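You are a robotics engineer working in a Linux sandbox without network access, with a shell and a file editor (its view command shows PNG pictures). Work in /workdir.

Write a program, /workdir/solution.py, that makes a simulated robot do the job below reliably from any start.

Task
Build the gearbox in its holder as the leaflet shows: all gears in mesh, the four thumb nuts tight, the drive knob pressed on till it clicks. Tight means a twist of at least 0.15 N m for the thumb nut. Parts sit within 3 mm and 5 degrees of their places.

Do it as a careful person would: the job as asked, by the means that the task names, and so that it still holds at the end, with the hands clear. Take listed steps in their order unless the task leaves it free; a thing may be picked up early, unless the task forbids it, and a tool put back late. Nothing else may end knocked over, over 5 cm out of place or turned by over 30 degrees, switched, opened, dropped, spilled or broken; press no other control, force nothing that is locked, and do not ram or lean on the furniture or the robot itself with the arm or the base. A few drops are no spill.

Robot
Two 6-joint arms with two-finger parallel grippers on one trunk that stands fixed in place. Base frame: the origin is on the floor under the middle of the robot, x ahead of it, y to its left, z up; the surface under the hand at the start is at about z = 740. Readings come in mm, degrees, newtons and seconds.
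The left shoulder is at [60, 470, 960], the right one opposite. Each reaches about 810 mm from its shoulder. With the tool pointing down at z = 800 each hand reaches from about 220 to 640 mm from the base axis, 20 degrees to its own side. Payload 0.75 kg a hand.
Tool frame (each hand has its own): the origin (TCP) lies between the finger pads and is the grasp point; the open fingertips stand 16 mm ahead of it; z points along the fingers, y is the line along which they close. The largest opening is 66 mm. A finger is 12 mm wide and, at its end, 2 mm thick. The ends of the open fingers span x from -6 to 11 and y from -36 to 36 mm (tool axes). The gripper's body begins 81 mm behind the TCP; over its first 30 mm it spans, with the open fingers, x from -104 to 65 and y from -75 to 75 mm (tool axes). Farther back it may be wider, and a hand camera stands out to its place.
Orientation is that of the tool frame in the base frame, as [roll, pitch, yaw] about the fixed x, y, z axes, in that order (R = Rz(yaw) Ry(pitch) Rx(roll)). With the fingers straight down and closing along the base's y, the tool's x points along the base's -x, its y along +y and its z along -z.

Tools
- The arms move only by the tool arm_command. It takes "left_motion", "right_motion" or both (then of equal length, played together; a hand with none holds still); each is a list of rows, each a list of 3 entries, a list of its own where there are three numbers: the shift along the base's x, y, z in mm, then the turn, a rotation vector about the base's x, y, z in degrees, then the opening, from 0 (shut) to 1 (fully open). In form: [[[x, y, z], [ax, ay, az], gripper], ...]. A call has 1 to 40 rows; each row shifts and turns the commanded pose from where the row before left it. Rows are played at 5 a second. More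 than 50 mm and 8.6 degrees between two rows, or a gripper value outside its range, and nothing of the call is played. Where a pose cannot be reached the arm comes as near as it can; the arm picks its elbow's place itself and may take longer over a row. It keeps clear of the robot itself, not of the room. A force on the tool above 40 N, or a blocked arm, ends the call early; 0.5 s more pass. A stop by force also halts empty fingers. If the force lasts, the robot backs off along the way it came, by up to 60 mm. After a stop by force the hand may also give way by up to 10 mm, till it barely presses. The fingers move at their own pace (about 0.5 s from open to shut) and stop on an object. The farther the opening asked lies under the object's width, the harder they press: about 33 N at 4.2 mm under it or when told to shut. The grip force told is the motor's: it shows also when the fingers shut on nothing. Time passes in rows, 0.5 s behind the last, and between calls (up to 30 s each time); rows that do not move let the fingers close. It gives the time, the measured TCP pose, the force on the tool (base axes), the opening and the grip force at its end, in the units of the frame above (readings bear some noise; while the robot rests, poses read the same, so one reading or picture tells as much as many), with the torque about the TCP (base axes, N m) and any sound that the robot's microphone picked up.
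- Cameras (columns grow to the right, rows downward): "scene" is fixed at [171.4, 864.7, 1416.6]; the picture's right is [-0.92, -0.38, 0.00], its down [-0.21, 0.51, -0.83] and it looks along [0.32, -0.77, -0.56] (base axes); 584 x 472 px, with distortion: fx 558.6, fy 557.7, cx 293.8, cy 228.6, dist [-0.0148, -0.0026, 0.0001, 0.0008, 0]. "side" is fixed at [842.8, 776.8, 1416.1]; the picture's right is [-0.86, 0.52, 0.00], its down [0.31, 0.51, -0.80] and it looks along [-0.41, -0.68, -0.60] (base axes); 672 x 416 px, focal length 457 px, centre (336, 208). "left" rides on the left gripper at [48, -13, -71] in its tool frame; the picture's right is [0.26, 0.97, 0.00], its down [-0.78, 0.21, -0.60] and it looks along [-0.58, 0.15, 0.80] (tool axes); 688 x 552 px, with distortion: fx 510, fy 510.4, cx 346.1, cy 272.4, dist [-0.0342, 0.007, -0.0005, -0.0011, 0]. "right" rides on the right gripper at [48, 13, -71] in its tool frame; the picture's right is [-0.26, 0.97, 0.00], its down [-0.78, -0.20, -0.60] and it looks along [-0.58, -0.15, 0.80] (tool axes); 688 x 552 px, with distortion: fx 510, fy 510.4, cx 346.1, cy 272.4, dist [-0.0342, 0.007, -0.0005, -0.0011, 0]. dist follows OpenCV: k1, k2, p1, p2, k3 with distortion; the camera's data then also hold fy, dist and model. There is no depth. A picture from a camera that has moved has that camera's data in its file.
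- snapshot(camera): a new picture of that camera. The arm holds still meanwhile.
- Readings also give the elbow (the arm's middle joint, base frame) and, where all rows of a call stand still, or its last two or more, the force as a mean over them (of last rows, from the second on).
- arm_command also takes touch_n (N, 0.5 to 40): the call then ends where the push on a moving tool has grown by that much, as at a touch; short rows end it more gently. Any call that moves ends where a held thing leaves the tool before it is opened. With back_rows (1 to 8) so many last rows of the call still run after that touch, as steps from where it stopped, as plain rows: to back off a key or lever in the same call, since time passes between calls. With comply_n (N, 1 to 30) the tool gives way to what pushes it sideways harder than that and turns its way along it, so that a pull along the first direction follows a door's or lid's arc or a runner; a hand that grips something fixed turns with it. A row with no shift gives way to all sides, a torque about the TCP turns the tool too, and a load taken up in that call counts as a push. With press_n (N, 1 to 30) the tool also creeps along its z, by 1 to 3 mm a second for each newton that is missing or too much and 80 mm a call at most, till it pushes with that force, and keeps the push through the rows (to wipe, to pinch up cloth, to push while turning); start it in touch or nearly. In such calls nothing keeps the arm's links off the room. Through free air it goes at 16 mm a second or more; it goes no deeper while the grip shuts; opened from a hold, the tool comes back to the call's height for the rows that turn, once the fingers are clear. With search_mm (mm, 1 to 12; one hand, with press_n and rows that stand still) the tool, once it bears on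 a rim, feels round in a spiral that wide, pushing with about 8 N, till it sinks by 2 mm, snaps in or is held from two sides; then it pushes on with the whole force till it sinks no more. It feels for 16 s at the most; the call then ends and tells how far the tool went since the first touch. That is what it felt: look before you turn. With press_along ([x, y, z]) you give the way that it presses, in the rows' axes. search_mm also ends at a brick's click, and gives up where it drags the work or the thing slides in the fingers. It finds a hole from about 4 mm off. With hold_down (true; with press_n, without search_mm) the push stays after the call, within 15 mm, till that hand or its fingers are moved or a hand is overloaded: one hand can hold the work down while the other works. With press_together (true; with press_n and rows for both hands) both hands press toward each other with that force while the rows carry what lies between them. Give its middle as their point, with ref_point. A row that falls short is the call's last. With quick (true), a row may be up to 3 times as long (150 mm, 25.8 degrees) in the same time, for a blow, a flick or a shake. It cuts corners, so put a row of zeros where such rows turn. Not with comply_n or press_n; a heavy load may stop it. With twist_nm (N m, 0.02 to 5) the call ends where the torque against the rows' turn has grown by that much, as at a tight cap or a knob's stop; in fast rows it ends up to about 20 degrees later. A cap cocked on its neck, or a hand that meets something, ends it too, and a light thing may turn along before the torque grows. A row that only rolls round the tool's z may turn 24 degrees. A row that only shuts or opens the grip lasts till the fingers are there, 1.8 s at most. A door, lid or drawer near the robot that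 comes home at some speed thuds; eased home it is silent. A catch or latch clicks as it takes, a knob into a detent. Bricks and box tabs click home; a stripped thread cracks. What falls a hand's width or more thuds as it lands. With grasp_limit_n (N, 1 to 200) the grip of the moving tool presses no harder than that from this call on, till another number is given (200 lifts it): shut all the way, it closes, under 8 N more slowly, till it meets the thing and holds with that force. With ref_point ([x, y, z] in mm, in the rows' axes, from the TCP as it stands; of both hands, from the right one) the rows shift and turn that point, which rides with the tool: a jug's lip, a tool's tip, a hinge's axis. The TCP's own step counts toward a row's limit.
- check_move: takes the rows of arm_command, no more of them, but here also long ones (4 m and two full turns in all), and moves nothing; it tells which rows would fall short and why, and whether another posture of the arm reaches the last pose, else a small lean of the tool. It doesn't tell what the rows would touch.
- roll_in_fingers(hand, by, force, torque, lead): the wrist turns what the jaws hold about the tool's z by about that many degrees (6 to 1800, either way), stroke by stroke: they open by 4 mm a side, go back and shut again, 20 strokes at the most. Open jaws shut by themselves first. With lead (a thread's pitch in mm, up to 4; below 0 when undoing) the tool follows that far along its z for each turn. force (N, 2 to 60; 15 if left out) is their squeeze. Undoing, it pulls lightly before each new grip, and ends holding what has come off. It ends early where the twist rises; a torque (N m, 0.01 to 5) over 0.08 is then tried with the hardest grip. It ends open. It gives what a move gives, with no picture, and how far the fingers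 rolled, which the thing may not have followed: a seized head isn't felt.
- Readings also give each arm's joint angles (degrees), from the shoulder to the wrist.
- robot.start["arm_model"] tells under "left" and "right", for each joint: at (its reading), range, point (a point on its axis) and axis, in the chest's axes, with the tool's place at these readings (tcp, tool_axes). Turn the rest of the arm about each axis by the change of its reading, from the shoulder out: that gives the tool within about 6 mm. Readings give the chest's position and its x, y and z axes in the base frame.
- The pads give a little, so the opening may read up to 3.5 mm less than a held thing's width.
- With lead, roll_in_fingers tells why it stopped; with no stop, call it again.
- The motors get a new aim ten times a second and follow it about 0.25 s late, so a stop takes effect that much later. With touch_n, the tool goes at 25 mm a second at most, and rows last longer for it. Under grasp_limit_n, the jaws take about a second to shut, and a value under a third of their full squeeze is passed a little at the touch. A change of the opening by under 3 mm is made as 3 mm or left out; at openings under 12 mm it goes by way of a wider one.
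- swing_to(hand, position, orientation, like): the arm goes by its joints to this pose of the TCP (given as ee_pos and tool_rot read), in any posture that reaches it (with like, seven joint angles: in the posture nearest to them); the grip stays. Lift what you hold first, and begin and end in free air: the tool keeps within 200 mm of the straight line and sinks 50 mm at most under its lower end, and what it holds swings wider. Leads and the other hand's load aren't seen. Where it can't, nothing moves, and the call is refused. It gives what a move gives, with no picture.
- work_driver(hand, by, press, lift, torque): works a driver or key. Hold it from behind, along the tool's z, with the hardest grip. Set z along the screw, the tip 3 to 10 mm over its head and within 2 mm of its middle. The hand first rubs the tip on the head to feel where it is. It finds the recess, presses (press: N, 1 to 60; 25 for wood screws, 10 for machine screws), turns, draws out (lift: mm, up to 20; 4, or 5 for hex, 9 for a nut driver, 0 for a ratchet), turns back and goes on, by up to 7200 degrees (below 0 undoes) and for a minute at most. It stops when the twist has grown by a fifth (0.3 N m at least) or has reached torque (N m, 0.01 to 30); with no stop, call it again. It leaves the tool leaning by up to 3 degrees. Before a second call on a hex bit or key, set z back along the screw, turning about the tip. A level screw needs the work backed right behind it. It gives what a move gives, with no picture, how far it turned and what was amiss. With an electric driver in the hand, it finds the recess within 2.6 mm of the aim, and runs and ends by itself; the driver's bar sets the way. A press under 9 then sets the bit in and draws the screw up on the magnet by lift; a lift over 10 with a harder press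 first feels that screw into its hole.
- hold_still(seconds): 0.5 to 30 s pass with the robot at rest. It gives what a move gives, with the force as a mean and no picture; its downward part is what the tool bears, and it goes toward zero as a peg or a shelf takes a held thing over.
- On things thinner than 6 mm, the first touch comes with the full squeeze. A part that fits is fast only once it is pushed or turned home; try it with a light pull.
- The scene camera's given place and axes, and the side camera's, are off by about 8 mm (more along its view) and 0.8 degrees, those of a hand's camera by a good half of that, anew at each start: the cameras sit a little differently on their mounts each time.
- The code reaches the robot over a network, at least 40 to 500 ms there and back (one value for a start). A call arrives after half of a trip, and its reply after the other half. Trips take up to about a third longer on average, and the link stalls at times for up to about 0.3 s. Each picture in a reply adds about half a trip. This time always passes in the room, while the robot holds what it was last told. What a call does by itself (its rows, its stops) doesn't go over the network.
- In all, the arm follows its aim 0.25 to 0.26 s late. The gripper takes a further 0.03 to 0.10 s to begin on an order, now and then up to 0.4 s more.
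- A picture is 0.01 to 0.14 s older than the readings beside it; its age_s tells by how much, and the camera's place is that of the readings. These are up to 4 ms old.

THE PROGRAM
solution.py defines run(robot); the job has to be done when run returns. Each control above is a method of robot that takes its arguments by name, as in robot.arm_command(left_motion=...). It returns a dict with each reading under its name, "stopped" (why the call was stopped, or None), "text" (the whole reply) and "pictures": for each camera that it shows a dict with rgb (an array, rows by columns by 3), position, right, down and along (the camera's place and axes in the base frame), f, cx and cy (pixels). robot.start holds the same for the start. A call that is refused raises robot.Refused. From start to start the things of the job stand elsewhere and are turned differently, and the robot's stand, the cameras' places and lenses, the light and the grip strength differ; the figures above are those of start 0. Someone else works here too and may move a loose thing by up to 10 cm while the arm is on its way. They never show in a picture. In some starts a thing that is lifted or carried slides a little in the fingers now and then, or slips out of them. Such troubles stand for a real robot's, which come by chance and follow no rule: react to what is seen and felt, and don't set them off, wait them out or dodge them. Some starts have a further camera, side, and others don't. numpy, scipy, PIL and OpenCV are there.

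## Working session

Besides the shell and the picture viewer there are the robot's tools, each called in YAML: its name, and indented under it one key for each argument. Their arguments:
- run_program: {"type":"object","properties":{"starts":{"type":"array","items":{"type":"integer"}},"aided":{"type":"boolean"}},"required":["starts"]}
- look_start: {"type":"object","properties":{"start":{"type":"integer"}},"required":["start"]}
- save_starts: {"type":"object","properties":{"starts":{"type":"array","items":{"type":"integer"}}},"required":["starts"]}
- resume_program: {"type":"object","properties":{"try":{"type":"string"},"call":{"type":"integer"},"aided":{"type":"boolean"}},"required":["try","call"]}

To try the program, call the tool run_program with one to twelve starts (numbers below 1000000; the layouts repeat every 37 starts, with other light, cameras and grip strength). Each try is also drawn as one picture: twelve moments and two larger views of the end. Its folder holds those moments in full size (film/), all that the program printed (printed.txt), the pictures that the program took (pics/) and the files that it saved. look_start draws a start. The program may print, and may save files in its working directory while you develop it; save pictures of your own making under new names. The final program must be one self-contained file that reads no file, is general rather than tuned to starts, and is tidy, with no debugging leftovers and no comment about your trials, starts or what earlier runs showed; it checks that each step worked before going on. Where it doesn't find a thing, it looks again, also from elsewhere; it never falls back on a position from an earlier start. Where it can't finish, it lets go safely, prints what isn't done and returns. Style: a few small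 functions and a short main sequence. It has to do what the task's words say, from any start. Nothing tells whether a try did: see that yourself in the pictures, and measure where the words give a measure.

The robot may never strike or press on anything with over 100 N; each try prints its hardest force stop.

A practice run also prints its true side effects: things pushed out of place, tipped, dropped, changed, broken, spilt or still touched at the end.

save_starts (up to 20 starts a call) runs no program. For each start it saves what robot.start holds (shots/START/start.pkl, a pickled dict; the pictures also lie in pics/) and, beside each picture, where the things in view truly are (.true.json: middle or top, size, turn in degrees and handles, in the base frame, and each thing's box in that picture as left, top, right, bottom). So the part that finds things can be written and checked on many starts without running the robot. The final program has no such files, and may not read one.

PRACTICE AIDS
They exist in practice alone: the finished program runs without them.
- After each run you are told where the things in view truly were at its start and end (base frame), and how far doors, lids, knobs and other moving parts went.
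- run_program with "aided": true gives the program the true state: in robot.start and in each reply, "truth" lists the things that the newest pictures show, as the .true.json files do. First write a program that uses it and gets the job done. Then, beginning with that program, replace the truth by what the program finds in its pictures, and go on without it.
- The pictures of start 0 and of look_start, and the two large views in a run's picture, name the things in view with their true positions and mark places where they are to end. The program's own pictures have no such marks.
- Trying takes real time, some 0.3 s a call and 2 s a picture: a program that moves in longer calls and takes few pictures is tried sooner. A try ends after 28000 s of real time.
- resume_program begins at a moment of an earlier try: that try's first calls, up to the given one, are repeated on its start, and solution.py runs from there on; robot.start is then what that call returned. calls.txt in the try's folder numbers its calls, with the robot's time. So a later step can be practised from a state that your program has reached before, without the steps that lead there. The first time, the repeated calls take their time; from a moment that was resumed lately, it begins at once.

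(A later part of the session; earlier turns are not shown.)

```bash
cd /workdir/dev; cat parts.py cell.py
```

```text
from arm import *

TABLE, PLATE = 740.0, 754.2
STUDS = 35.355 * np.array([(1, 1), (-1, 1), (-1, -1), (1, -1)])
STUD_TOP, SHAFT_TOP = 84.2, 99.7
PAD = np.array([3.2, 0, 13])
PINS = 24 * np.array([(1, 0), (-0.5, 0.866), (-0.5, -0.866)])


def plate_shape():
    """The base plate with its studs, from the middle of its top."""
    m = Shape()
    for s in (-1, 1):
        m.line((50.1 * s, -45, 0), (50.1 * s, 45, 0), 30)
        m.line((-45, 50.1 * s, 0), (45, 50.1 * s, 0), 30)
    for x, y in STUDS:
        m.wall(2.9, 2, STUD_TOP - 4, x, y, 20)
        m.tube(2.9, 0, STUD_TOP - 3, x, y)
        m.circle(1.9, STUD_TOP, x, y, 12)
        m.circle(2.9, 0, x, y, 12)
    m.circle(12.3, 0)
    m.box(50.1, 50.1, -10, 0)
    return m


def holder_shape():
    """The base plate in its holder."""
    m = plate_shape()
    for s in (-1, 1):
        m.line((64.9 * s, -68, -10), (64.9 * s, 68, -10), 20)
        m.line((-58, 74.9 * s, -10), (58, 74.9 * s, -10), 20)
    for x, y in np.sign(STUDS):
        m.circle(3.95, -9.55, 57.07 * x, 67.08 * y, 12)
    m.box(64.9, 74.9, -13, -10)
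    return m


def loft(*levels):
    """Corners of a solid from its levels, each a z with the spans along x and y."""
    return np.array([(x, y, z) for z, *span in levels for x in span[:2] for y in span[2:]], float)


def finger_corners(width, side):
    """Corners of one finger in the tool's frame."""
    corners = loft((16.3, -1, 8.4, -0.1, 1.5), (-18, -23.4, 14.7, 3.5, 17.3), (-35, -30, 18, 5.2, 26), (-75, -32, 25, 5.2, 28))
    return (corners + (0, width / 2, 0)) * (1, side, 1)


def fingers_shape(width):
    m = Shape()
    for side in (-1, 1):
        m.hull(finger_corners(width, side))
    return m


def skin(corners):
    """Points about 5 mm apart on the faces of a solid, given as four corners for each of its levels."""
    rings = corners.reshape(-1, 4, 3)[:, [0, 1, 3, 2]]
    faces = [rings[0]] + [(a[k - 1], a[k], b[k], b[k - 1]) for a, b in zip(rings, rings[1:]) for k in range(4)]
    points = []
    for a, b, c, d in faces:
        for u in np.linspace(0, 1, int(np.linalg.norm(c - d) / 5) + 2):
            points.append(np.linspace(a + u * (b - a), d + u * (c - d), int(np.linalg.norm(d - a) / 5) + 2))
    return np.vstack(points)


FINGER_SKIN = np.vstack([skin(finger_corners(0, 1)), skin(loft((-35, 15, 19, 6, 27), (-46, 15, 30, 6, 28), (-56, 15, 29, 6, 28)))])
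RAIL = loft((-70, -20, 16, -76, 76), (-96, -23, 19, -76, 76))
WRIST = loft((-90, -30, 26, -33, 33), (-200, -30, 30, -30, 30))
CAMERA = loft((-63, 38, 47, 2, 24), (-69, 28, 57, 0, 26), (-80, 17, 65, 0, 26), (-93, 17, 55, -4, 22))
BRACKET = loft((-98, -106, -25, -24, 24), (-140, -106, -25, -24, 24))
BODY_SKIN = np.vstack([skin(solid) for solid in (RAIL, WRIST, CAMERA, BRACKET)])


def hand_skin(*openings):
    """Points on the right hand, with its fingers at each of these openings; the left hand is its mirror image."""
    return np.vstack([BODY_SKIN] + [(FINGER_SKIN + (0, w / 2, 0)) * (1, side, 1) for w in openings for side in (-1, 1)])


def clearance(points, posts):
    """How near the points come to upright cylinders (x, y, radius, top)."""
    posts = posts[(posts[:, :2] + posts[:, 2:3] + 20 > points[:, :2].min(0)).all(1) &
                  (posts[:, :2] - posts[:, 2:3] - 20 < points[:, :2].max(0)).all(1)]
    points = points[points[:, 2] < posts[:, 3].max(initial=0) + 20]
    side = np.hypot(points[:, :1] - posts[:, 0], points[:, 1:2] - posts[:, 1]) - posts[:, 2]
    return np.maximum(side, points[:, 2:] - posts[:, 3]).min(initial=20)


def room_for(arm, T, hand, posts):
    return clearance(apply(T, hand * (1, -arm.side, 1)), posts)


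def carrier_shape(disc, planets=0):
    """A carrier's disc and pins, with so many planets on them."""
    m = Shape()
    m.drum(28.9, disc - 7.1, disc, n=60)
    for x, y in PINS[planets:]:
        m.pin(disc, disc + 19.55, x, y)
    for x, y in PINS[:planets]:
        m.drum(7.47, disc + 12.1, disc + 21.1, x, y, 4.12)
        m.tube(13, disc, disc + 12, x, y)
    return m


def output_shape():
    m = carrier_shape(26.15)
    m.drum(12, 0, 9)
    m.tube(15, 9, 19)
    return m


def middle_shape():
    m = carrier_shape(28.8)
    m.gear(12.5)
    m.tube(7, 12.5, 21.7)
    return m


def planet_shape():
    m = Shape()
    m.gear(12.1)
    m.drum(7.47, 12.1, 21.1, bore=4.12)
    return m


def shaft_shape(foot):
    m = Shape()
    m.pin(foot, 52.5)
    return m


def sun_shape():
    m = shaft_shape(22.7)
    m.gear(12.9)
    m.drum(6.9, 12.9, 22.7)
    return m


def housing_shape(height, bore):
    m = Shape()
    m.drum(44, 0, height, n=80)
    m.tubes[0] = (0, 0, 44, bore, 0, height)
    for x, y in STUDS:
        m.drum(6.97, 0, height, x, y, 3.29, 24)
    return m


def ring_shape():
    m = housing_shape(29.5, 38.7)
    m.circle(38.7, 0, n=60)
    for k in range(36):
        for s in (-1, 1):
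            m.line(*apply(turn(z=10 * k), [(35, 0.62 * s, 29.5), (38.5, 1.7 * s, 29.5)]), 2)
    return m


def cover_shape():
    m = housing_shape(15.8, 0)
    m.drum(15.95, 15.8, 25.8, bore=11.95, n=40)
    m.circle(5.9, 19.2, n=20)
    return m


def bearing_shape():
    m = Shape()
    m.drum(10.97, 0, 7, bore=4.34)
    m.circle(9.41, 7)
    m.circle(6.03, 7, n=24)
    return m


def nut_shape():
    m = Shape()
    m.circle(11, 14)
    m.circle(3.31, 14, n=26)
    m.circle(11.3, 4.3)
    m.wall(11.3, 4.3, 14)
    m.tube(11, 4.3, 14, bore=3.31)
    m.drum(6.5, 0, 4.3, n=24)
    return m


def knob_shape():
    m = Shape()
    m.drum(24.05, 7.8, 19.8, n=60)
    m.tube(10, 0, 7.8)
    return m


class Part:
    """One kind of part, upright, from the middle of its foot.

    colour: limits of hue, saturation and brightness (the table's is 1). period: the turn after which it looks
    the same, 0 if round. posts: upright cylinders (x, y, radius, top) that hold it, the first being its body.
    grip: the width between the pads, and the height of the fingertips. lever: the radius at which its turn has to fit."""

    def __init__(self, name, count, shape, colour, period, posts, grip, feet=(TABLE,)):
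        self.name, self.count, self.shape, self.colour, self.period, self.feet = name, count, shape, colour, period, feet
        self.posts, (self.width, self.tips) = np.array(posts, float), grip
        self.radius, self.height = (np.hypot(*self.posts[:, :2].T) + self.posts[:, 2]).max(), self.posts[:, 3].max()
        self.lever = {0: 2, 90: 50}.get(period, 13)

    def yaws(self, step):
        return np.arange(0, self.period or 1, step)

    def copies(self):
        """The turns that leave the part as it is."""
        return [turn(z=a) for a in np.arange(0, 360, self.period or 10)]

    def grips(self, lean):
        """Poses of the tool, from the part, in which it can be gripped at this lean."""
        lowest = 3.3 * np.cos(np.radians(lean)) + 5.2 * np.sin(np.radians(lean))
        tool = shift(z=self.tips + lowest) @ leaning(0, lean) @ shift(*-PAD)
        if self is RING:
            return [turn(z=a) @ shift(39.3) @ turn(z=b) @ tool for a in (-15, -5, 5, 15) for b in (-90, 90)]
        if self in (OUTPUT, MIDDLE):
            return [shift(*PINS[0]) @ turn(z=180 + a) @ tool for a in range(-90, 91, 10)]
        return [turn(z=a) @ tool for a in self.yaws(10)]

    def corner_grips(self, lean):
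        """Grips for a small part in a corner: the wide open hand stands to one side of it, and one finger draws it in."""
        aside, tool = (66 - self.width) / 2 - 4.5, shift(z=-self.tips) @ self.grips(lean)[0]
        return [turn(z=a) @ shift(0, side * aside, self.tips + 0.6) @ turn(x=-side * cant) @ tool
                for side in (-1, 1) for cant in (0, 6) for a in np.arange(0, self.period or 10, 2.5)]

    def posts_at(self, T):
        tops = apply(T, np.c_[self.posts[:, :2], self.posts[:, 3]])
        return np.c_[tops[:, :2], self.posts[:, 2], tops[:, 2]]


HOLDER = holder_shape()
ORANGE = (14, 29, 0.63, 1, 0.5, 9)
OUTPUT = Part('output carrier', 1, output_shape(), ORANGE, 120, [(0, 0, 29, 26.2)] + [(x, y, 3.9, 45.7) for x, y in PINS], (7.8, 33))
MIDDLE = Part('middle carrier', 1, middle_shape(), (208, 236, 0.5, 1, 0.3, 9), 120,
              [(0, 0, 29, 28.8)] + [(x, y, 3.9, 48.4) for x, y in PINS], (7.8, 35.5))
RING = Part('ring gear', 2, ring_shape(), (-30, 330, 0, 0.27, 0.36, 1.3), 90,
            [(0, 0, 44, 29.5)] + [(x, y, 7, 29.5) for x, y in STUDS], (9.4, 19))
PLANET = Part('planet gear', 6, planet_shape(), (41, 60, 0.7, 1, 0.3, 9), 30, [(0, 0, 7.5, 21.1), (0, 0, 13.6, 12.1)], (15, 13.6))
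SUN = Part('sun gear', 1, sun_shape(), (-15, 13, 0.62, 1, 0.2, 9), 30, [(0, 0, 3.9, 52.5), (0, 0, 7, 22.7), (0, 0, 13.6, 13)], (7.8, 30))
COVER = Part('cover', 1, cover_shape(), (155, 195, 0.45, 1, 0.15, 9), 90,
             [(0, 0, 16, 25.8), (0, 0, 44, 15.8)] + [(x, y, 7, 15.8) for x, y in STUDS], (31.9, 17.3))
BEARING = Part('ball bearing', 1, bearing_shape(), (208, 240, 0.33, 1, 0.3, 9), 0, [(0, 0, 11, 7)], (22, 2), (TABLE + 16, TABLE))
NUT = Part('thumb nut', 4, nut_shape(), (-30, 330, 0, 0.5, 0, 0.5), 0, [(0, 0, 11, 14)], (22, 4.8))
KNOB = Part('drive knob', 1, knob_shape(), ORANGE, 0, [(0, 0, 24.3, 19.8)], (48.3, 9))
PARTS = (OUTPUT, MIDDLE, RING, PLANET, SUN, COVER, BEARING, NUT, KNOB)
GEARS, SMALL = (MIDDLE, PLANET, SUN), (PLANET, SUN, NUT)
from arm import *
from parts import *

ERROR_SPREAD = np.array([1.5, 1, 1, 4, 3, 3, 4, 4, 4, 0.3, 0.3, 0.3, 8, 5, 3, 0.35, 0.35])
STANDING, CASING = (10, 10, 1.0, 0.2, 0.2, 10), (1, 1, 0.5, 0.1, 0.1, 0.4)
CORE_IN_VIEW, CORE_UNDER_LOAD = (1.5, 1.5, 0.1, 0.1, 0.1, 5), (0.4, 0.4, 0.4, 0.1, 0.1, 1.5)
WOOD = (24, 42, 0.35, 0.75, 0.3, 9)
SWEEP = ((15, 260, -30), (12, 440, -10), (-8, 440, -10), (-15, 260, -30), (-28, 440, -10),
         (-42, 270, -30), (-48, 440, -12), (-66, 400, -22), (-68, 270, -30))
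HOLDER_VIEWS = ((0, 0, 0, 280), (-15, 0, 0, 260), (0, -30, 0, 240), (15, 0, -30, 220), (30, -30, 0, 230),
                (32, 0, 0, 200), (30, 30, 0, 230), (15, 0, 30, 220), (0, 30, 0, 240), (0, 0, 60, 320), (0, 0, -60, 320))
PLATFORM = (185 - 1e5, 0, 1e5, 833)


class Unfinished(Exception):
    pass


class View(Picture):
    """A hand camera's picture, with the posture in which it was taken."""

    def __init__(self, arm):
        super().__init__(arm.look())
        self.arm, self.q = arm, arm.q
        self.fingers, self.hsv = (fingers_shape(arm.width), inv(arm.mount)), None
        hidden = np.zeros(self.rgb.shape[:2], np.uint8)
        for side in (-1, 1):
            corners = finger_corners(arm.width, side)
            corners[12:] = (corners[8:12] + corners[12:]) / 2
            cv2.fillConvexPoly(hidden, cv2.convexHull(self.project(apply(inv(arm.mount), corners)).astype(np.int32)), 1)
        self.clear = cv2.dilate(hidden, np.ones((9, 9))) == 0

    @property
    def camera(self):
        return self.arm.pose_at(self.q) @ self.arm.mount

    def on_level(self, uv, z):
        """Where the rays through these pixels meet the level z."""
        C = self.camera
        rays = self.rays(uv) @ C[:3, :3].T
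        return C[:3, 3] + rays * (z - C[2, 3]) / np.minimum(rays[:, 2:], -0.05)

    def mask(self, colour):
        """The pixels of this colour, leaving out the hand's own fingers."""
        if self.hsv is None:
            self.hsv = cv2.cvtColor(self.smooth / 255, cv2.COLOR_RGB2HSV)
            self.hsv[..., 0] = (self.hsv[..., 0] + 30) % 360 - 30
            wood = cv2.inRange(self.hsv, (24, 0.35, 0.15), (42, 0.68, 1)) > 0
            self.hsv[..., 2] /= np.percentile(self.hsv[wood, 2], 60) if wood.any() else 0.6
        return (cv2.inRange(self.hsv, colour[0::2], colour[1::2]) > 0) & self.clear

    def match(self, shape, guesses, reach, spread, others=()):
        """Best fit near these poses (base frame): the pose, the share of edge matched, and the share in view."""
        C = inv(self.camera)
        others = [self.fingers] + [(other, C @ T) for other, T in others]
        starts = self.search(shape, [C @ T for T in guesses], reach, others)[:3]
        fits = [self.fit(shape, T, spread, others, (5, 3, 2, 2), prior=C @ self.settle(inv(C) @ T, guesses[0])) for _, T in starts]
        if not fits:
            return guesses[0], 0.0, 0.0
        T, share, _ = max(fits, key=lambda fit: fit[1])
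        eye = inv(T)[:3, 3]
        return inv(C) @ T, share, len(self.outline(shape, T, others)[0]) / (~shape.hides(shape.samples(eye)[0], eye)).sum()

    def settle(self, T, like):
        """T moved along its line of sight to the height of the other pose, and tilted as that is."""
        eye = self.camera[:3, 3]
        place = eye + (T[:3, 3] - eye) * (like[2, 3] - eye[2]) / (T[2, 3] - eye[2])
        return frame(place, (like @ turn(z=yaw_of(inv(like) @ T)))[:3, :3])

    def spot(self, part, foot, known=()):
        """Share of matched edge and pose of each such part that stands at this level, away from the known places."""
        found, wood = [], self.mask(WOOD)
        mask = cv2.morphologyEx(self.mask(part.colour).astype(np.uint8), cv2.MORPH_CLOSE, np.ones((3, 3)))
        for pixels in blobs(cv2.morphologyEx(mask, cv2.MORPH_OPEN, np.ones((2, 2)))):
            points = self.on_level(pixels, foot + 0.7 * part.posts[0, 3] * (part is not SUN) + 10 * (part is SUN))
            (x, y), radius = cv2.minEnclosingCircle(points[:, :2].astype(np.float32))
            if not 0.6 * part.radius < radius < 1.25 * part.radius + 12 or not within_reach(x, y) or \
                    any(np.hypot(x - T[0, 3], y - T[1, 3]) < part.radius for T in known):
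                continue
            around = Shape()
            around.circle(part.radius + (10 if foot == TABLE else 33), TABLE, x, y)
            uv = self.project(apply(inv(self.camera), around.points)).astype(int).clip(0, self.size - 1)
            if wood[uv[:, 1], uv[:, 0]].mean() < 0.3:
                continue
            guesses = [shift(x, y, foot) @ turn(z=a) for a in part.yaws(max(part.period / 18, 5))]
            T, share, seen = self.match(part.shape, guesses, 8 + part.radius / 3, STANDING)
            if share > 0.5 and seen > 0.7 and abs(T[2, 3] - foot) < 5:
                found.append((share * seen, upright(T)))
        return found


def within_reach(x, y):
    return x > 150 and np.hypot(x - 60, abs(y) - 470) < 800


def blobs(mask, least=30):
    count, labels, stats, _ = cv2.connectedComponentsWithStats(mask.astype(np.uint8))
    return [np.argwhere(labels == k)[:, ::-1] for k in range(1, count) if stats[k, cv2.CC_STAT_AREA] >= least]


class Thing:
    """A part as last seen: on the table, or built in."""

    def __init__(self, part, pose):
        self.part, self.shape, self.pose, self.built = part, part.shape, pose, False


class Cell:
    """The two arms and what is known of the table."""

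    def __init__(self, robot):
        self.arms = [Arm(robot, 'left'), Arm(robot, 'right')]
        self.holder, self.sightings, self.things, self.stand, self.busy = None, [], [], None, None
        self.casing, self.core, self.load = plate_shape(), None, None

    def park(self, arm):
        arm.move(shift(z=max(0, 960 - arm.pose[2, 3])) @ arm.pose, shift(*arm.shoulder[:2], 1010) @ shift(270) @ leaning(0, 0))
        arm.anchored = False

    def use(self, arm):
        """Get the other arm out of this one's way."""
        for other in self.arms:
            if other is not arm and other.name == self.busy:
                self.park(other)
        self.busy = arm.name

    def sweep(self, arm, swing=0):
        """Pictures of this arm's half of the table."""
        views = []
        self.use(arm)
        arm.move(shift(z=max(0, 960 - arm.pose[2, 3])) @ arm.pose, settle=False)
        for bearing, reach, lean in SWEEP:
            arm.move(shift(*arm.shoulder[:2], 1010) @ turn(z=arm.side * bearing + swing) @ shift(reach) @ leaning(0, lean), opening=66)
            views.append(View(arm))
        return views

    def spot_holder(self, views):
        """The holder's pose as the best of these pictures shows it, or None."""
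        best, pose = 170, None
        for view in views:
            red, blue = view.smooth[..., 0], view.smooth[..., 2]
            white = ((blue > 0.7 * red) & (blue > 1.6 * np.median(blue))).astype(np.uint8)
            for pixels in blobs(cv2.morphologyEx(white, cv2.MORPH_OPEN, np.ones((13, 13))), 2000):
                (x, y), size, yaw = cv2.minAreaRect(view.on_level(pixels[::7], PLATE)[:, :2].astype(np.float32))
                if 75 < min(size) and max(size) < 135:
                    guesses = [inv(view.camera) @ shift(x, y, PLATE + z) @ turn(z=yaw + a + b)
                               for z in (-20, 0, 20) for a in (0, 90) for b in (-5, 0, 5)]
                    T, share = self.fit_holder(view, guesses, 30)[:2]
                    merit = share ** 2 * len(view.outline(HOLDER, T, [view.fingers])[0])
                    if merit > best:
                        best, pose = merit, upright(view.camera @ T)
        return pose

    def fit_holder(self, view, guesses, reach):
        fits = [view.fit(HOLDER, T, (20, 20, 20, 5, 5, 5), [view.fingers], (10, 8, 6, 4, 3, 2, 2))
                for _, T in view.search(HOLDER, guesses, reach, [view.fingers])[:3]]
        return max(fits, key=lambda fit: fit[1], default=(np.eye(4), 0.0, None))

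    def view_pose(self, arm, point, lean, swing, roll, distance, floor):
        """Tool pose from which the camera looks at the point, as near as the arm gets."""
        R = leaning(arm.bearing(point) + swing, lean) @ turn(z=roll)
        T = shift(*(point - apply(R @ arm.mount, (0, 0, distance)))) @ R
        T[2, 3] = max(T[2, 3], floor)
        for _ in range(60):
            if solve_joints(inv(arm.foot) @ T)[1] > 585:
                T[:2, 3] -= 0.01 * (T[:2, 3] - arm.shoulder[:2])
        return T

    def calibrate(self, arm):
        """Look at the holder from many sides, and learn the arm's errors from what is seen."""
        seen = 0
        self.use(arm)
        for lean, swing, roll, distance in HOLDER_VIEWS:
            arm.move(self.view_pose(arm, apply(self.holder, (0, 0, 35)), lean, swing, roll, distance, PLATE + 145))
            view = View(arm)
            guesses = [inv(view.camera) @ self.holder @ shift(z=z) @ turn(z=a)
                       for z in ((-20, -10, 0, 10, 20) if seen < 4 else (0,)) for a in ((-6, -3, 0, 3, 6) if seen < 4 else (0,))]
            T, share, info = self.fit_holder(view, guesses, 110 if seen < 4 else 30)
            if share > 0.62:
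                seen += 1
                self.add_sighting(view, T, info)
                self.adjust()
        return seen >= 7

    def add_sighting(self, view, T, info):
        spread = np.linalg.inv(info) + np.diag(np.square([0.15, 0.15, 0.15, 0.04, 0.04, 0.04]))
        self.sightings.append((view.arm, view.q, T, np.linalg.cholesky(np.linalg.inv(spread)).T))

    def adjust(self):
        """The arms' errors and the holder's place that agree best with all sightings."""
        def misses(x):
            self.holder = shift(x[0], x[1], PLATE) @ turn(z=x[2])
            for arm, errors in zip(self.arms, x[3:].reshape(2, -1)):
                arm.set_errors(errors)
            return np.array([W @ twist(inv(arm.pose_at(q) @ arm.mount @ T) @ self.holder) for arm, q, T, W in self.sightings])

        x = np.concatenate([self.holder[:2, 3], [yaw_of(self.holder)]] + [arm.errors for arm in self.arms])
        hold = np.diag(np.r_[0, 0, 0, np.tile(1 / ERROR_SPREAD ** 2, 2)])
        for _ in range(2):
            miss = misses(x)
            J = np.stack([(misses(x + 1e-3 * e) - miss) / 1e-3 for e in np.eye(len(x))], 2)
            weight = np.ones(len(miss))
            for _ in range(8):
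                step = -np.linalg.solve(np.einsum('n,nij,nik->jk', weight, J, J) + hold,
                                        np.einsum('n,nij,ni->j', weight, J, miss) + hold @ x)
                weight = 1 / (1 + ((miss + J @ step) ** 2).sum(1) / 25)
            x = x + step
        return misses(x)

    def missing(self, part):
        return part.count - sum(thing.part is part for thing in self.things)

    def note(self, views, least=0.7):
        """Add the parts that these pictures show well and that are not known yet; gives the doubtful finds."""
        doubtful = []
        for part in filter(self.missing, PARTS):
            known = [thing.pose for thing in self.things]
            found = [find for view in views for foot in part.feet for find in view.spot(part, foot, known)]
            for merit, T in sorted(found, key=lambda find: -find[0]):
                if merit < least:
                    doubtful.append((part, T))
                elif self.missing(part) and self.is_free(T[:2, 3], part.radius / 2):
                    self.things.append(Thing(part, T))
                    if part is BEARING and T[2, 3] > TABLE + 8:
                        self.stand = T[:2, 3]
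        return doubtful

    def find(self, views):
        """Note what these pictures show, with a closer look at doubtful finds; gives whether all parts are known."""
        for part, T in self.note(views):
            if self.missing(part) and self.is_free(T[:2, 3], part.radius / 2):
                say('  closer', part.name, T[:3, 3])  # dev
                self.note([self.watch(self.arm_near(T), T[:3, 3], 220)], 0.62)
        return not any(map(self.missing, PARTS))

    def arm_near(self, T):
        return min(self.arms, key=lambda arm: np.linalg.norm(arm.shoulder - T[:3, 3]))

    def is_free(self, place, radius):
        return np.abs(apply(inv(self.holder), (*place, PLATE))[:2]).max() > 50 + radius and \
            all(np.linalg.norm(place - thing.pose[:2, 3]) > radius + 0.8 * thing.part.radius for thing in self.things)

    def is_over_gearbox(self, T):
        return np.abs((inv(self.holder) @ T)[:2, 3]).max() < 60

    def posts(self, but=None, at=None):
        """All that stands up from the table, as upright cylinders; for work at the gearbox, not its wide bodies."""
        posts = [(*apply(self.holder, (x, y, 0))[:2], 3, PLATE + STUD_TOP) for x, y in STUDS]
        posts += [(*apply(self.holder, (x, y, 0))[:2], 29, PLATE) for x in (-30, 30) for y in (-30, 30)] + [PLATFORM]
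        bearing, inside = but is not None and but.part is BEARING, at is not None and self.is_over_gearbox(at)
        if self.stand is not None and not bearing:
            posts += [(*self.stand, 35, TABLE + 6), (*self.stand, 7, TABLE + 23)]
        for thing in self.things:
            if thing is not but:
                posts += [post for post in thing.part.posts_at(thing.pose)
                          if not (thing.built and inside) or post[2] < 12 or post[3] > PLATE + 80 and not bearing]
        return np.array(posts)

    def posts_to_come(self):
        """The finished gearbox, as upright cylinders."""
        posts = [(0, 0, 44, 76), (0, 0, 16, 86), (0, 0, 4, SHAFT_TOP)] + [(x, y, 11, 92) for x, y in STUDS]
        return np.array([(*apply(self.holder, (x, y, 0))[:2], radius, PLATE + top) for x, y, radius, top in posts])

    def on_core(self, T):
        """This pose, shifted to the axis or the pin of the loose core that is nearest."""
        places = apply(self.core.pose, [(x, y, 0) for x, y in ((0, 0), *PINS)])[:, :2]
        return frame((*places[np.linalg.norm(places - T[:2, 3], axis=1).argmin()], T[2, 3]), T[:3, :3])

    def around(self, thing, T):
        """Shapes and poses of what may hide part of a thing at this pose."""
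        near = [(other.part.shape, other.pose) for other in self.things
                if other is not thing and np.linalg.norm(other.pose[:2, 3] - T[:2, 3]) < 100]
        return near + [(HOLDER, self.holder)]

    def register(self, view):
        """The small shift at which this picture shows the gearbox; the pose of its loose core is brought up to date."""
        C = inv(view.camera)
        others = [view.fingers] + ([(self.load.part.shape, C @ self.load.pose)] if self.load else [])
        T, share, _ = view.fit(self.casing, C @ self.holder, CASING, others, (8, 6, 4, 3, 2, 2), about=shift(z=50))
        error = inv(C) @ T @ inv(self.holder) if share > 0.58 else np.eye(4)
        say('  casing', twist(shift(z=-50) @ inv(self.holder) @ inv(C) @ T @ shift(z=50)), 'share %.2f' % share, len(view.outline(self.casing, T, others)[0]))  # dev
        LOG[-1].setdefault('fits', []).append((self.casing, T))  # dev
        if self.core:
            C = C @ error
            others += [(self.casing, C @ self.holder)] + [(t.shape, C @ t.pose) for t in self.things if t.built and t.part is BEARING]
            T, share, _ = view.fit(self.core.shape, C @ self.core.pose, CORE_UNDER_LOAD if self.load else CORE_IN_VIEW, others,
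                                   (10, 8, 6, 4, 3, 2, 2))
            say('  core', twist(inv(self.core.pose) @ inv(C) @ T), twist(inv(self.holder) @ inv(C) @ T), 'share %.2f' % share, len(view.outline(self.core.shape, T, others)[0]))  # dev
            LOG[-1]['fits'].append((self.core.shape, T))  # dev
            if share > 0.55:
                self.core.pose = shift(*(inv(C) @ T)[:2, 3], self.core.pose[2, 3]) @ turn(z=yaw_of(inv(C) @ T))
        return error

    def watch(self, arm, point, distance=190, swing=0):
        """A picture of the point from above, with the hand clear of everything."""
        self.use(arm)
        lean = np.clip((np.linalg.norm(point[:2] - arm.shoulder[:2]) - 640) / 4, 0, 25) - np.clip((330 - point[0]) / 3, 0, 30)
        T, posts = self.view_pose(arm, point, lean, swing, 0, distance, TABLE + 70), self.posts()
        while room_for(arm, T, hand_skin(66), posts) < 18:
            T = self.view_pose(arm, point, lean, swing, 0, distance, T[2, 3] + 10)
        self.travel(arm, T, opening=66)
        return View(arm)

    def travel(self, arm, T, hang=20, **options):
        """Go straight to the pose if the way is clear, else up, over and down; hang is how far the load reaches down."""
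        high = PLATE + 112 + hang
        A = arm.pose
        hand, posts = hand_skin(arm.opening, options.get('opening', arm.opening)), self.posts()
        if self.load is None and all(room_for(arm, U, hand, posts) > 10 for U in arm.path(A, T, 12)):
            return arm.move(T, speed=25, **options)
        if A[2, 3] < high - 3:
            arm.move(shift(z=high - A[2, 3]) @ A, speed=25, settle=False)
        return arm.move(*[shift(z=high - T[2, 3]) @ T][:int(T[2, 3] < high - 3)], T, **options)
```

```bash
cd /workdir/dev; cat plan.py job.py
```

```text
from cell import *

LEANS = (0, 8, 15, 20, 25, 30, 35, 40, 45, 50, 55)


def rate(arm, T, hand, posts):
    """Merit of a tool pose: clear of the posts, well within reach, and with the wrist little twisted."""
    swing = abs(arm.swing(T))
    strain = np.inf if swing > 145 else arm.strain(T)
    if strain < np.inf:
        strain = max(strain, arm.strain(shift(z=max(0, PLATE + 135 - T[2, 3])) @ T))
    if strain == np.inf or apply(T, BODY_SKIN)[:, 2].min() < TABLE + 6:
        return -np.inf
    room = room_for(arm, T, hand, posts)
    return -np.inf if room < 1 else -24 / min(room, 14) - strain - (swing / 60) ** 2


def best_pose(arm, poses, hand, posts):
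    return max(((rate(arm, T, hand, posts), T) for T in poses), key=lambda pair: pair[0])


def best_stroke(arm, poses, hand, posts):
    """Merit and poses of the best clockwise stroke, given tool poses 10 degrees apart all round a nut."""
    merits = np.array([rate(arm, T, hand, posts) for T in poses])
    strokes = [np.arange(k, k - n, -1) for k in range(len(poses)) for n in range(7, 24, 2)]
    merit, stroke = max(((merits[stroke].min() + len(stroke) / 3 - 4.5, stroke) for stroke in strokes), key=lambda pair: pair[0])
    return min(merit, -1.7), [poses[k] for k in stroke]


def choose_grip(cell, arm, thing, goals):
    """Merit, tool pose for taking the thing, and the pose in which the thing is then set down."""
    part, here, there = thing.part, cell.posts(thing, thing.pose), cell.posts(thing, goals[0])
    wide, narrow = (hand_skin(part.width, min(part.width + more, 66)) for more in (14, 7))
    ways = [(lean, 0, part.grips, wide) for lean in LEANS]
    if part in SMALL and not cell.is_over_gearbox(goals[0]):
        ways += [(lean, 8, part.corner_grips, hand_skin(part.width, 40, 66)) for lean in np.arange(22.5, 58, 2.5)]
    own = part.posts[1:] if part is RING else part.posts[2:]
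    best = (-np.inf, None, None)
    for lean, cost, grips, hand in ways:
        cost += lean / 12 + max(lean - 35, 0) / 3
        for grip in grips(lean):
            if -3.4 - cost < best[0] or part in (RING, OUTPUT, MIDDLE) and clearance(apply(grip, wide), own) < 3:
                continue
            take, pick = best_pose(arm, [thing.pose @ copy @ grip for copy in part.copies()], hand, here)
            if take - 1.7 - cost > best[0]:
                places = [goal @ copy @ grip for goal in goals for copy in part.copies()]
                if part is NUT and cell.is_over_gearbox(goals[0]):
                    put, (place, *_) = best_stroke(arm, places, narrow, there)
                else:
                    put, place = best_pose(arm, places, narrow, there)
                if take + put - cost > best[0]:
                    best = (take + put - cost, pick, place @ inv(pick) @ thing.pose)
    return best


def free_places(cell, thing):
    """Places on the table with room round them, those first that both arms reach best."""
    others = np.array([(*other.pose[:2, 3], other.part.radius) for other in cell.things if other is not thing] +
                      [(*cell.stand, 35)] * (cell.stand is not None))
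    places = []
    for x in range(310 + int(thing.part.radius), 620, 15):
        for y in range(-360, 361, 15):
            beside = np.maximum(np.abs(apply(inv(cell.holder), (x, y, PLATE))[:2]) - (65, 75), 0)
            room = min(np.linalg.norm(beside), (np.hypot(others[:, 0] - x, others[:, 1] - y) - others[:, 2]).min()) - thing.part.radius
            if room > 12:
                places.append((np.hypot(x - 60, abs(y) + 470) - 3 * min(room, 40), x, y))
    return [shift(x, y, TABLE) for _, x, y in sorted(places)]


def will_be_hemmed_in(cell, thing):
    """Whether the finished gearbox would leave no good grip on a loose thing."""
    part = thing.part
    hand, posts = hand_skin(part.width, min(part.width + 14, 66)), np.r_[cell.posts(thing), cell.posts_to_come()]
    poses = (thing.pose @ copy @ grip for lean in LEANS[:-2] for grip in part.grips(lean) for copy in part.copies())
    return 0 < thing.pose[0, 3] - cell.holder[0, 3] < 200 and not any(rate(arm, T, hand, posts) > -7 for T in poses for arm in cell.arms)


def choose_clearing(cell):
    """Arm, thing and goals for moving a thing aside that will be hemmed in and can be taken now; else None."""
    best = (-np.inf, None)
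    for thing in cell.things:
        if not thing.built and not cell.is_over_gearbox(thing.pose) and will_be_hemmed_in(cell, thing):
            stops = [place @ turn(z=a) for place in free_places(cell, thing)[:150:6] for a in thing.part.yaws(30)]
            for arm in cell.arms:
                merit, _, stop = choose_grip(cell, arm, thing, stops)
                if merit > best[0]:
                    best = (merit, (arm, thing, [shift(*stop[:3, 3]) @ turn(z=a) for a in thing.part.yaws(15)]))
    return best[1]


def choose_way(cell, things, goals):
    """Arm, thing and goals for the next pick: these goals if they can be reached well, else a place on the way."""
    merit, arm, thing = max(((choose_grip(cell, arm, thing, goals)[0], arm, thing) for thing in things for arm in cell.arms),
                            key=lambda way: way[0])
    best = (merit, arm, thing, goals)
    if merit > -13:
        return best[1:]
    places = free_places(cell, things[0])[:60:6]
    tries = [(thing, place) for place in places for thing in things]
    for count, (thing, place) in enumerate(tries):
        stops = [place @ turn(z=a) for a in thing.part.yaws(15)]
        (first, _, stop), arm = max(((choose_grip(cell, arm, thing, stops), arm) for arm in cell.arms), key=lambda way: way[0][0])
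        if first > -np.inf:
            now, thing.pose = thing.pose, stop
            second = max(choose_grip(cell, arm, thing, goals)[0] for arm in cell.arms)
            thing.pose = now
            if min(first, second) - 3 > best[0]:
                best = (min(first, second) - 3, arm, thing, [stop])
        if best[0] > -14 - count / 2:
            break
    if best[0] == -np.inf:
        raise Unfinished(f'no way was found to take the {things[0].part.name} to its place')
    return best[1:]
from plan import *

IN_HAND, SEATED = (2, 0.8, 2, 1.5, 10, 6), (0.7, 0.7, 5, 0.7, 0.7, 10)
PIVOTS = ((0, 0), (0, 3), (0, -3), (4, 0), (-4, 0), (0, 7), (0, -7), (10, 0), (-10, 0), (20, 0), (-20, 0), (35, 0), (-35, 0))
TRIES = 12


def persist(action, *arguments):
    """Do something, and do it anew where it meets a setback."""
    for _ in range(2):
        try:
            return action(*arguments)
        except Setback as trouble:
            print(f'Trying again: {trouble}')
    return action(*arguments)


class Load:
    """A thing in a hand."""

    def __init__(self, cell, arm, thing, held):
        self.cell, self.arm, self.thing, self.part, self.held = cell, arm, thing, thing.part, held

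    @property
    def pose(self):
        return self.arm.pose @ self.held

    def tool_for(self, T):
        return T @ inv(self.held)

    def height(self, goal):
        return self.pose[2, 3] - goal[2, 3]

    def feel(self):
        self.thing.pose = upright(self.pose)
        if self.arm.width < 0.6 * self.part.width:
            self.cell.load = None
            raise Setback('it is not in the fingers')

    def look(self):
        """See how the thing lies in the fingers now; gives the picture."""
        self.feel()
        view, prior = View(self.arm), inv(self.arm.mount) @ self.held
        pads = upright(inv(self.held) @ shift(*PAD) @ turn(y=-180))
        others = [view.fingers, (HOLDER, inv(view.camera) @ self.cell.holder)]
        guesses = [prior @ pads @ turn(y=pitch, z=yaw) @ inv(pads) for pitch, yaw in PIVOTS]
        best, share = prior, 0
        for k in range(len(guesses) + 3):
            if k == len(PIVOTS):
                guesses += [T for _, T in view.search(self.part.shape, guesses, 40, others)] + 3 * [prior]
            T, matched, _ = view.fit(self.part.shape, guesses[k], IN_HAND, others, (10, 8, 6, 4, 3, 2, 2), prior, pads)
            matched -= 0.005 * tilt_of(inv(prior) @ T)
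            if matched > share + 0.02:
                best, share = T, matched
            if share > (0.72 if k > 6 else 0.84):
                break
        say('  in hand', twist(inv(pads) @ inv(prior) @ best @ pads), 'share %.2f' % share, k, 'width', self.arm.width)  # dev
        LOG[-1].update(tag='held', fits=[(self.part.shape, best)])  # dev
        if share < 0.5:
            raise Setback('it cannot be made out in the fingers')
        self.held = self.arm.mount @ best
        return view

    def reachable(self, T):
        tool = self.tool_for(T)
        return self.arm.strain(tool) < np.inf and room_for(self.arm, tool, hand_skin(self.part.width), self.cell.posts(self.thing, T)) > -1

    def go(self, T, **options):
        self.arm.move(self.tool_for(T), **options)
        self.feel()

    def carry(self, T):
        self.cell.travel(self.arm, self.tool_for(T), hang=self.arm.pose[2, 3] - self.pose[2, 3])
        self.feel()

    def sink(self, goal, depth, guided):
        """One short step down toward the goal; gives whether it went freely."""
        before = self.height(goal)
        free = self.arm.sink(depth, self.tool_for(shift(z=before - depth) @ goal) if guided else None)
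        say('   sink %.1f' % depth, twist(inv(goal) @ self.pose), 'F %.1f' % self.arm.push, 'g' * guided)  # dev
        self.feel()
        return before - self.height(goal) > (0.25 if free else 0.55) * depth

    def wriggle(self, goal, radius):
        """Feel round the goal for the way in; gives whether it sank."""
        before = self.height(goal)
        rocking = min(np.degrees(radius / self.part.lever), 12) if self.part.period else 0
        self.arm.spiral(self.tool_for(shift(z=before) @ goal), self.held[:3, 3], radius, rocking)
        say('   spiral %.1f' % radius, twist(inv(goal) @ self.pose), 'F %.1f' % self.arm.push)  # dev
        self.feel()
        return before - self.height(goal) > 0.9

    def lower(self, goal, floor, guided=True):
        """Feel the way down till the thing is only floor above the goal, or till it sticks for good."""
        radius = 1.6
        while self.height(goal) > floor + 1:
            free = self.sink(goal, np.clip(self.height(goal) - floor, 2.5, 6 if guided else 4.5), guided)
            while not free:
                if self.height(goal) < floor + 1.6 or radius > 4.5:
                    return
                free = self.wriggle(goal, radius)
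                radius += 0.9 * (not free)

    def let_go(self):
        self.thing.pose, self.cell.load = upright(self.pose), None
        self.arm.grip(min(self.part.width + 7, 66))
        self.arm.move(shift(z=30) @ self.arm.pose, speed=10, settle=False)

    def set_down(self, place):
        self.carry(shift(z=12) @ place)
        self.lower(place, -0.5)
        self.let_go()
        self.thing.pose[2, 3] = TABLE


class Step:
    """How a part goes in. seats() gives the poses that will do. Heights above the seat: the entries, at which it
    meets something that it has to fit; firm, below which it finds the rest of its way alone; and floor, to let go."""

    def __init__(self, part, seats, entries, firm, floor=1.5, finish=Load.let_go):
        self.part, self.seats, self.entries, self.firm, self.floor, self.finish = part, seats, entries, firm, floor, finish

    def seat_near(self, T):
        """The seat that is turned most nearly as this pose is."""
        seats = [seat @ copy for seat in self.seats() for copy in self.part.copies()]
        seat = min(seats, key=lambda seat: abs(wrap(yaw_of(seat) - yaw_of(T))))
        return frame(seat[:3, 3], upright(T)[:3, :3]) if not self.part.period else seat


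def see(cell, view, thing, guesses, reach, spread):
    """The thing's pose if the picture shows it near one of the guesses, else None."""
    turns = (0, -8, 8) if thing.part.period else (0,)
    found = [view.match(thing.shape, [T @ turn(z=a) for a in turns], reach, spread, cell.around(thing, T)) for T in guesses]
    T, share, seen = max(found, key=lambda find: find[1] * (find[2] > 0.15))
    say('  see', thing.part.name, twist(inv(guesses[0]) @ T), 'share %.2f seen %.2f' % (share, seen))  # dev
    LOG[-1].update(tag='see'), LOG[-1].setdefault('fits', []).append((thing.shape, inv(view.camera) @ T))  # dev
    return T if share > 0.58 and seen > 0.15 else None


def take(cell, arm, thing, goals):
    """Pick a loose thing up in a grip that suits the goals; gives the load and the goal that it suits."""
    part = thing.part
    T = see(cell, cell.watch(arm, apply(thing.pose, (0, 0, part.height / 2))), thing, [thing.pose], 24, STANDING)
    if T is None or abs(T[2, 3] - thing.pose[2, 3]) > 5:
        raise Setback('it is not where it was')
    thing.pose = upright(T)
    merit, pick, goal = choose_grip(cell, arm, thing, goals)
    if pick is None:
        raise Setback('there is no room to grip it')
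    say('  grip', arm.name, 'merit %.1f lean %.0f swing %.0f' % (merit, 180 - tilt_of(pick), arm.swing(pick)), thing.pose[:3, 3])  # dev
    pads = apply(inv(thing.pose) @ pick, PAD)
    middle = pads * (0, 0, 1) if part in SMALL else pads
    cell.travel(arm, shift(z=part.height - part.tips + 14) @ pick, opening=min(part.width + 14 + 2 * np.linalg.norm(pads - middle), 66))
    arm.line_up(pick, PAD, 10, 1.3)
    arm.sink(arm.pose[2, 3] - pick[2, 3])
    say('  at pick', twist(inv(pick) @ arm.pose), 'F %.1f' % arm.push)  # dev
    arm.grip(0, grasp_limit_n=200)
    held = inv(arm.pose) @ thing.pose
    cell.load = load = Load(cell, arm, thing, shift(y=-apply(held, middle)[1]) @ held)
    load.feel()
    arm.move(shift(z=30) @ arm.pose, speed=8)
    load.look()
    return load, goal


def enter(load, step, goal, error):
    """Bring the load down from above its first entry; gives whether it got firmly in."""
    for entry in step.entries:
        floats = entry == step.entries[0] and load.part not in (OUTPUT, RING, NUT)
        floats = floats and load.cell.core  # dev
        target = error @ (load.cell.on_core(goal) if floats else goal)
        load.arm.line_up(load.tool_for(shift(z=entry - 0.5) @ target), load.held[:3, 3], load.part.lever, 0.5)
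        load.sink(target, load.height(target) - entry - 0.5, False)
        load.lower(target, max(entry - 4, step.floor), guided=False)
        if load.height(target) > max(entry - 2.3, step.firm) or np.hypot(*(load.pose - target)[:2, 3]) > 3:
            return False
    load.lower(error @ goal, step.floor)
    return load.height(error @ goal) < step.firm


def insert(load, step, goal):
    """Carry the load over its seat and lower it in, looking again and starting anew where it sticks."""
    above, low, goal = shift(z=step.entries[0] + 13), shift(z=step.floor), step.seat_near(goal)
    if not (load.reachable(low @ goal) and load.reachable(above @ goal)):
        raise Setback('it lies badly in the fingers')
    load.carry(above @ goal)
    load.arm.heard.clear()
    for twist_by in (0, 0, 10, -10):
        error = load.cell.register(load.look())
        goal = step.seat_near(goal)
        if not load.reachable(low @ goal):
            raise Setback('it lies badly in the fingers')
        if enter(load, step, goal @ turn(z=twist_by * (load.part in GEARS)), error):
            return step.finish(load)
        say('  stuck at %.1f' % load.height(goal))  # dev
        load.go(shift(z=step.entries[0] + 13 - load.height(goal)) @ load.pose, speed=5)
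    raise Setback('it does not go in')


def is_seated(cell, arm, thing, step):
    """Look whether the thing sits in its seat; where it sits higher, its pose is noted."""
    seat = step.seat_near(thing.pose)
    for swing in (0, 30):
        view = cell.watch(arm, apply(seat, (0, 0, thing.part.height / 2)), swing=swing)
        T = see(cell, view, thing, [seat], 12, SEATED)
        if T is None or T[2, 3] - seat[2, 3] > 2:
            T = see(cell, view, thing, [shift(z=z) @ seat for z in (0, 5, 10, 15, 20, *step.entries)], 12, SEATED)
        if T is not None:
            thing.pose = upright(T)
            thing.built = T[2, 3] - seat[2, 3] < 2
            if thing.built:
                take_in(cell, thing, seat)
                cell.register(view)
            return thing.built
    seek(cell, arm, thing)
    return False


def take_in(cell, thing, seat):
    """Make a seated thing part of what is known of the gearbox."""
    thing.pose[2, 3] = seat[2, 3]
    if thing.part in (RING, COVER):
        cell.casing.add(thing.shape, seat[2, 3] - PLATE)
    elif thing.part in (OUTPUT, MIDDLE, SUN):
        cell.core, thing.shape = thing, shaft_shape(32) if thing.part is SUN else carrier_shape(thing.part.posts[0, 3])
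    elif thing.part is PLANET:
        count = sum(other.built and other.part is PLANET for other in cell.things)
        cell.core.shape = carrier_shape(cell.core.part.posts[0, 3], (count - 1) % 3 + 1)


def seek(cell, arm, thing):
    """Look for a thing that is not where it was: round that place first, then all over the table."""
    cell.things = [other for other in cell.things if other is not thing]
    for distance, swing in ((260, 0), (330, 30), (330, -30)):
        cell.find([cell.watch(arm, np.r_[thing.pose[:2, 3], TABLE], distance, swing)])
        if not cell.missing(thing.part):
            return
    find_all(cell)


def find_all(cell):
    for swing in (0, 7, -7):
        if any(cell.find(cell.sweep(arm, swing)) for arm in cell.arms):
            return


def put_away(cell):
    """Set down on a free place of the table whatever a hand holds; gives whether there was something."""
    load = cell.load
    if load:
        load.feel()
        places = [shift(*place[:3, 3]) @ turn(z=yaw_of(load.pose) + a) for place in free_places(cell, load.thing)[:240:4] for a in range(-90, 91, 30)]
        hand, posts = hand_skin(load.part.width, min(load.part.width + 7, 66)), cell.posts(load.thing)
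        load.set_down(best_pose(load.arm, map(load.tool_for, places), hand, posts)[1] @ load.held)
    return bool(load)


def next_pick(cell, step):
    """Arm, thing and goals for the next pick, and whether these are its seats rather than a place on the table."""
    loose = [thing for thing in cell.things if thing.part is step.part and not thing.built]
    if not loose:
        raise Unfinished(f'no {step.part.name} can be found')
    astray = [thing for thing in loose if cell.is_over_gearbox(thing.pose)]
    seats = [shift(z=step.floor) @ seat for seat in step.seats()]
    arm, thing, goals = not astray and choose_clearing(cell) or choose_way(cell, astray or loose, seats)
    return arm, thing, goals, goals is seats


def install(cell, step):
    """Build one part in, and try anew where something goes amiss."""
    for _ in range(TRIES):
        arm, thing, goals, direct = next_pick(cell, step)
        try:
            load, goal = take(cell, arm, thing, goals)
            if not direct:
                load.set_down(goal)
                continue
            insert(load, step, goal)
            thing.built = step.part is KNOB
        except Setback as trouble:
            print(f'{thing.part.name}: {trouble}')
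            budget(cell)  # dev
            if persist(put_away, cell):
                continue
        if not direct or not cell.is_over_gearbox(thing.pose):
            persist(seek, cell, arm, thing)
        elif thing.built or persist(is_seated, cell, arm, thing, step):
            mark(cell, step.part.name + ' %d' % sum(t.built and t.part is step.part for t in cell.things))  # dev
            return thing
        else:  # dev
            say('== not seated'); budget(cell)  # dev
    raise Unfinished(f'the {step.part.name} would not go in')


def planet_seat(cell, k):
    """Pose of a planet on a pin of the carrier, with its teeth in the ring's gaps."""
    x, y, z = apply(inv(cell.holder) @ cell.core.pose, (*PINS[k], cell.core.part.posts[0, 3]))
    angle = np.degrees(np.arctan2(y, x))
    return cell.holder @ turn(z=angle) @ shift(*PINS[0], z) @ turn(z=15 - 3 * angle)


def sun_seats(cell, rise):
    """Poses of a gear amid the carrier's planets, with its teeth in their gaps."""
    T = inv(cell.holder) @ cell.core.pose
    z = T[2, 3] + cell.core.part.posts[0, 3] + rise
    return [cell.holder @ shift(z=z) @ turn(z=4 * yaw_of(T) + a) for a in range(0, 120, 30)]


def survey(cell):
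    """Find the holder, learn the arms' errors on it, and find the parts."""
    for arm in cell.arms:
        cell.park(arm)
    for swing in (0, 7, -7):
        views = [view for arm in cell.arms for view in cell.sweep(arm, swing)]
        cell.holder, cell.sightings = cell.spot_holder(views), []
        if cell.holder is not None and all(cell.calibrate(arm) or cell.calibrate(arm) for arm in cell.arms[::-1]):
            say(len(cell.sightings), twist(cell.holder), np.linalg.norm(cell.adjust(), axis=1).max())  # dev
            if not cell.find(views):
                say('missing', len(cell.things))  # dev
                find_all(cell)
            say(*[(t.part.name[:3], t.pose[:2, 3].round().astype(int).tolist()) for t in cell.things])  # dev
            mark(cell, 'survey')  # dev
            return
    raise Unfinished('the holder cannot be made out')
```

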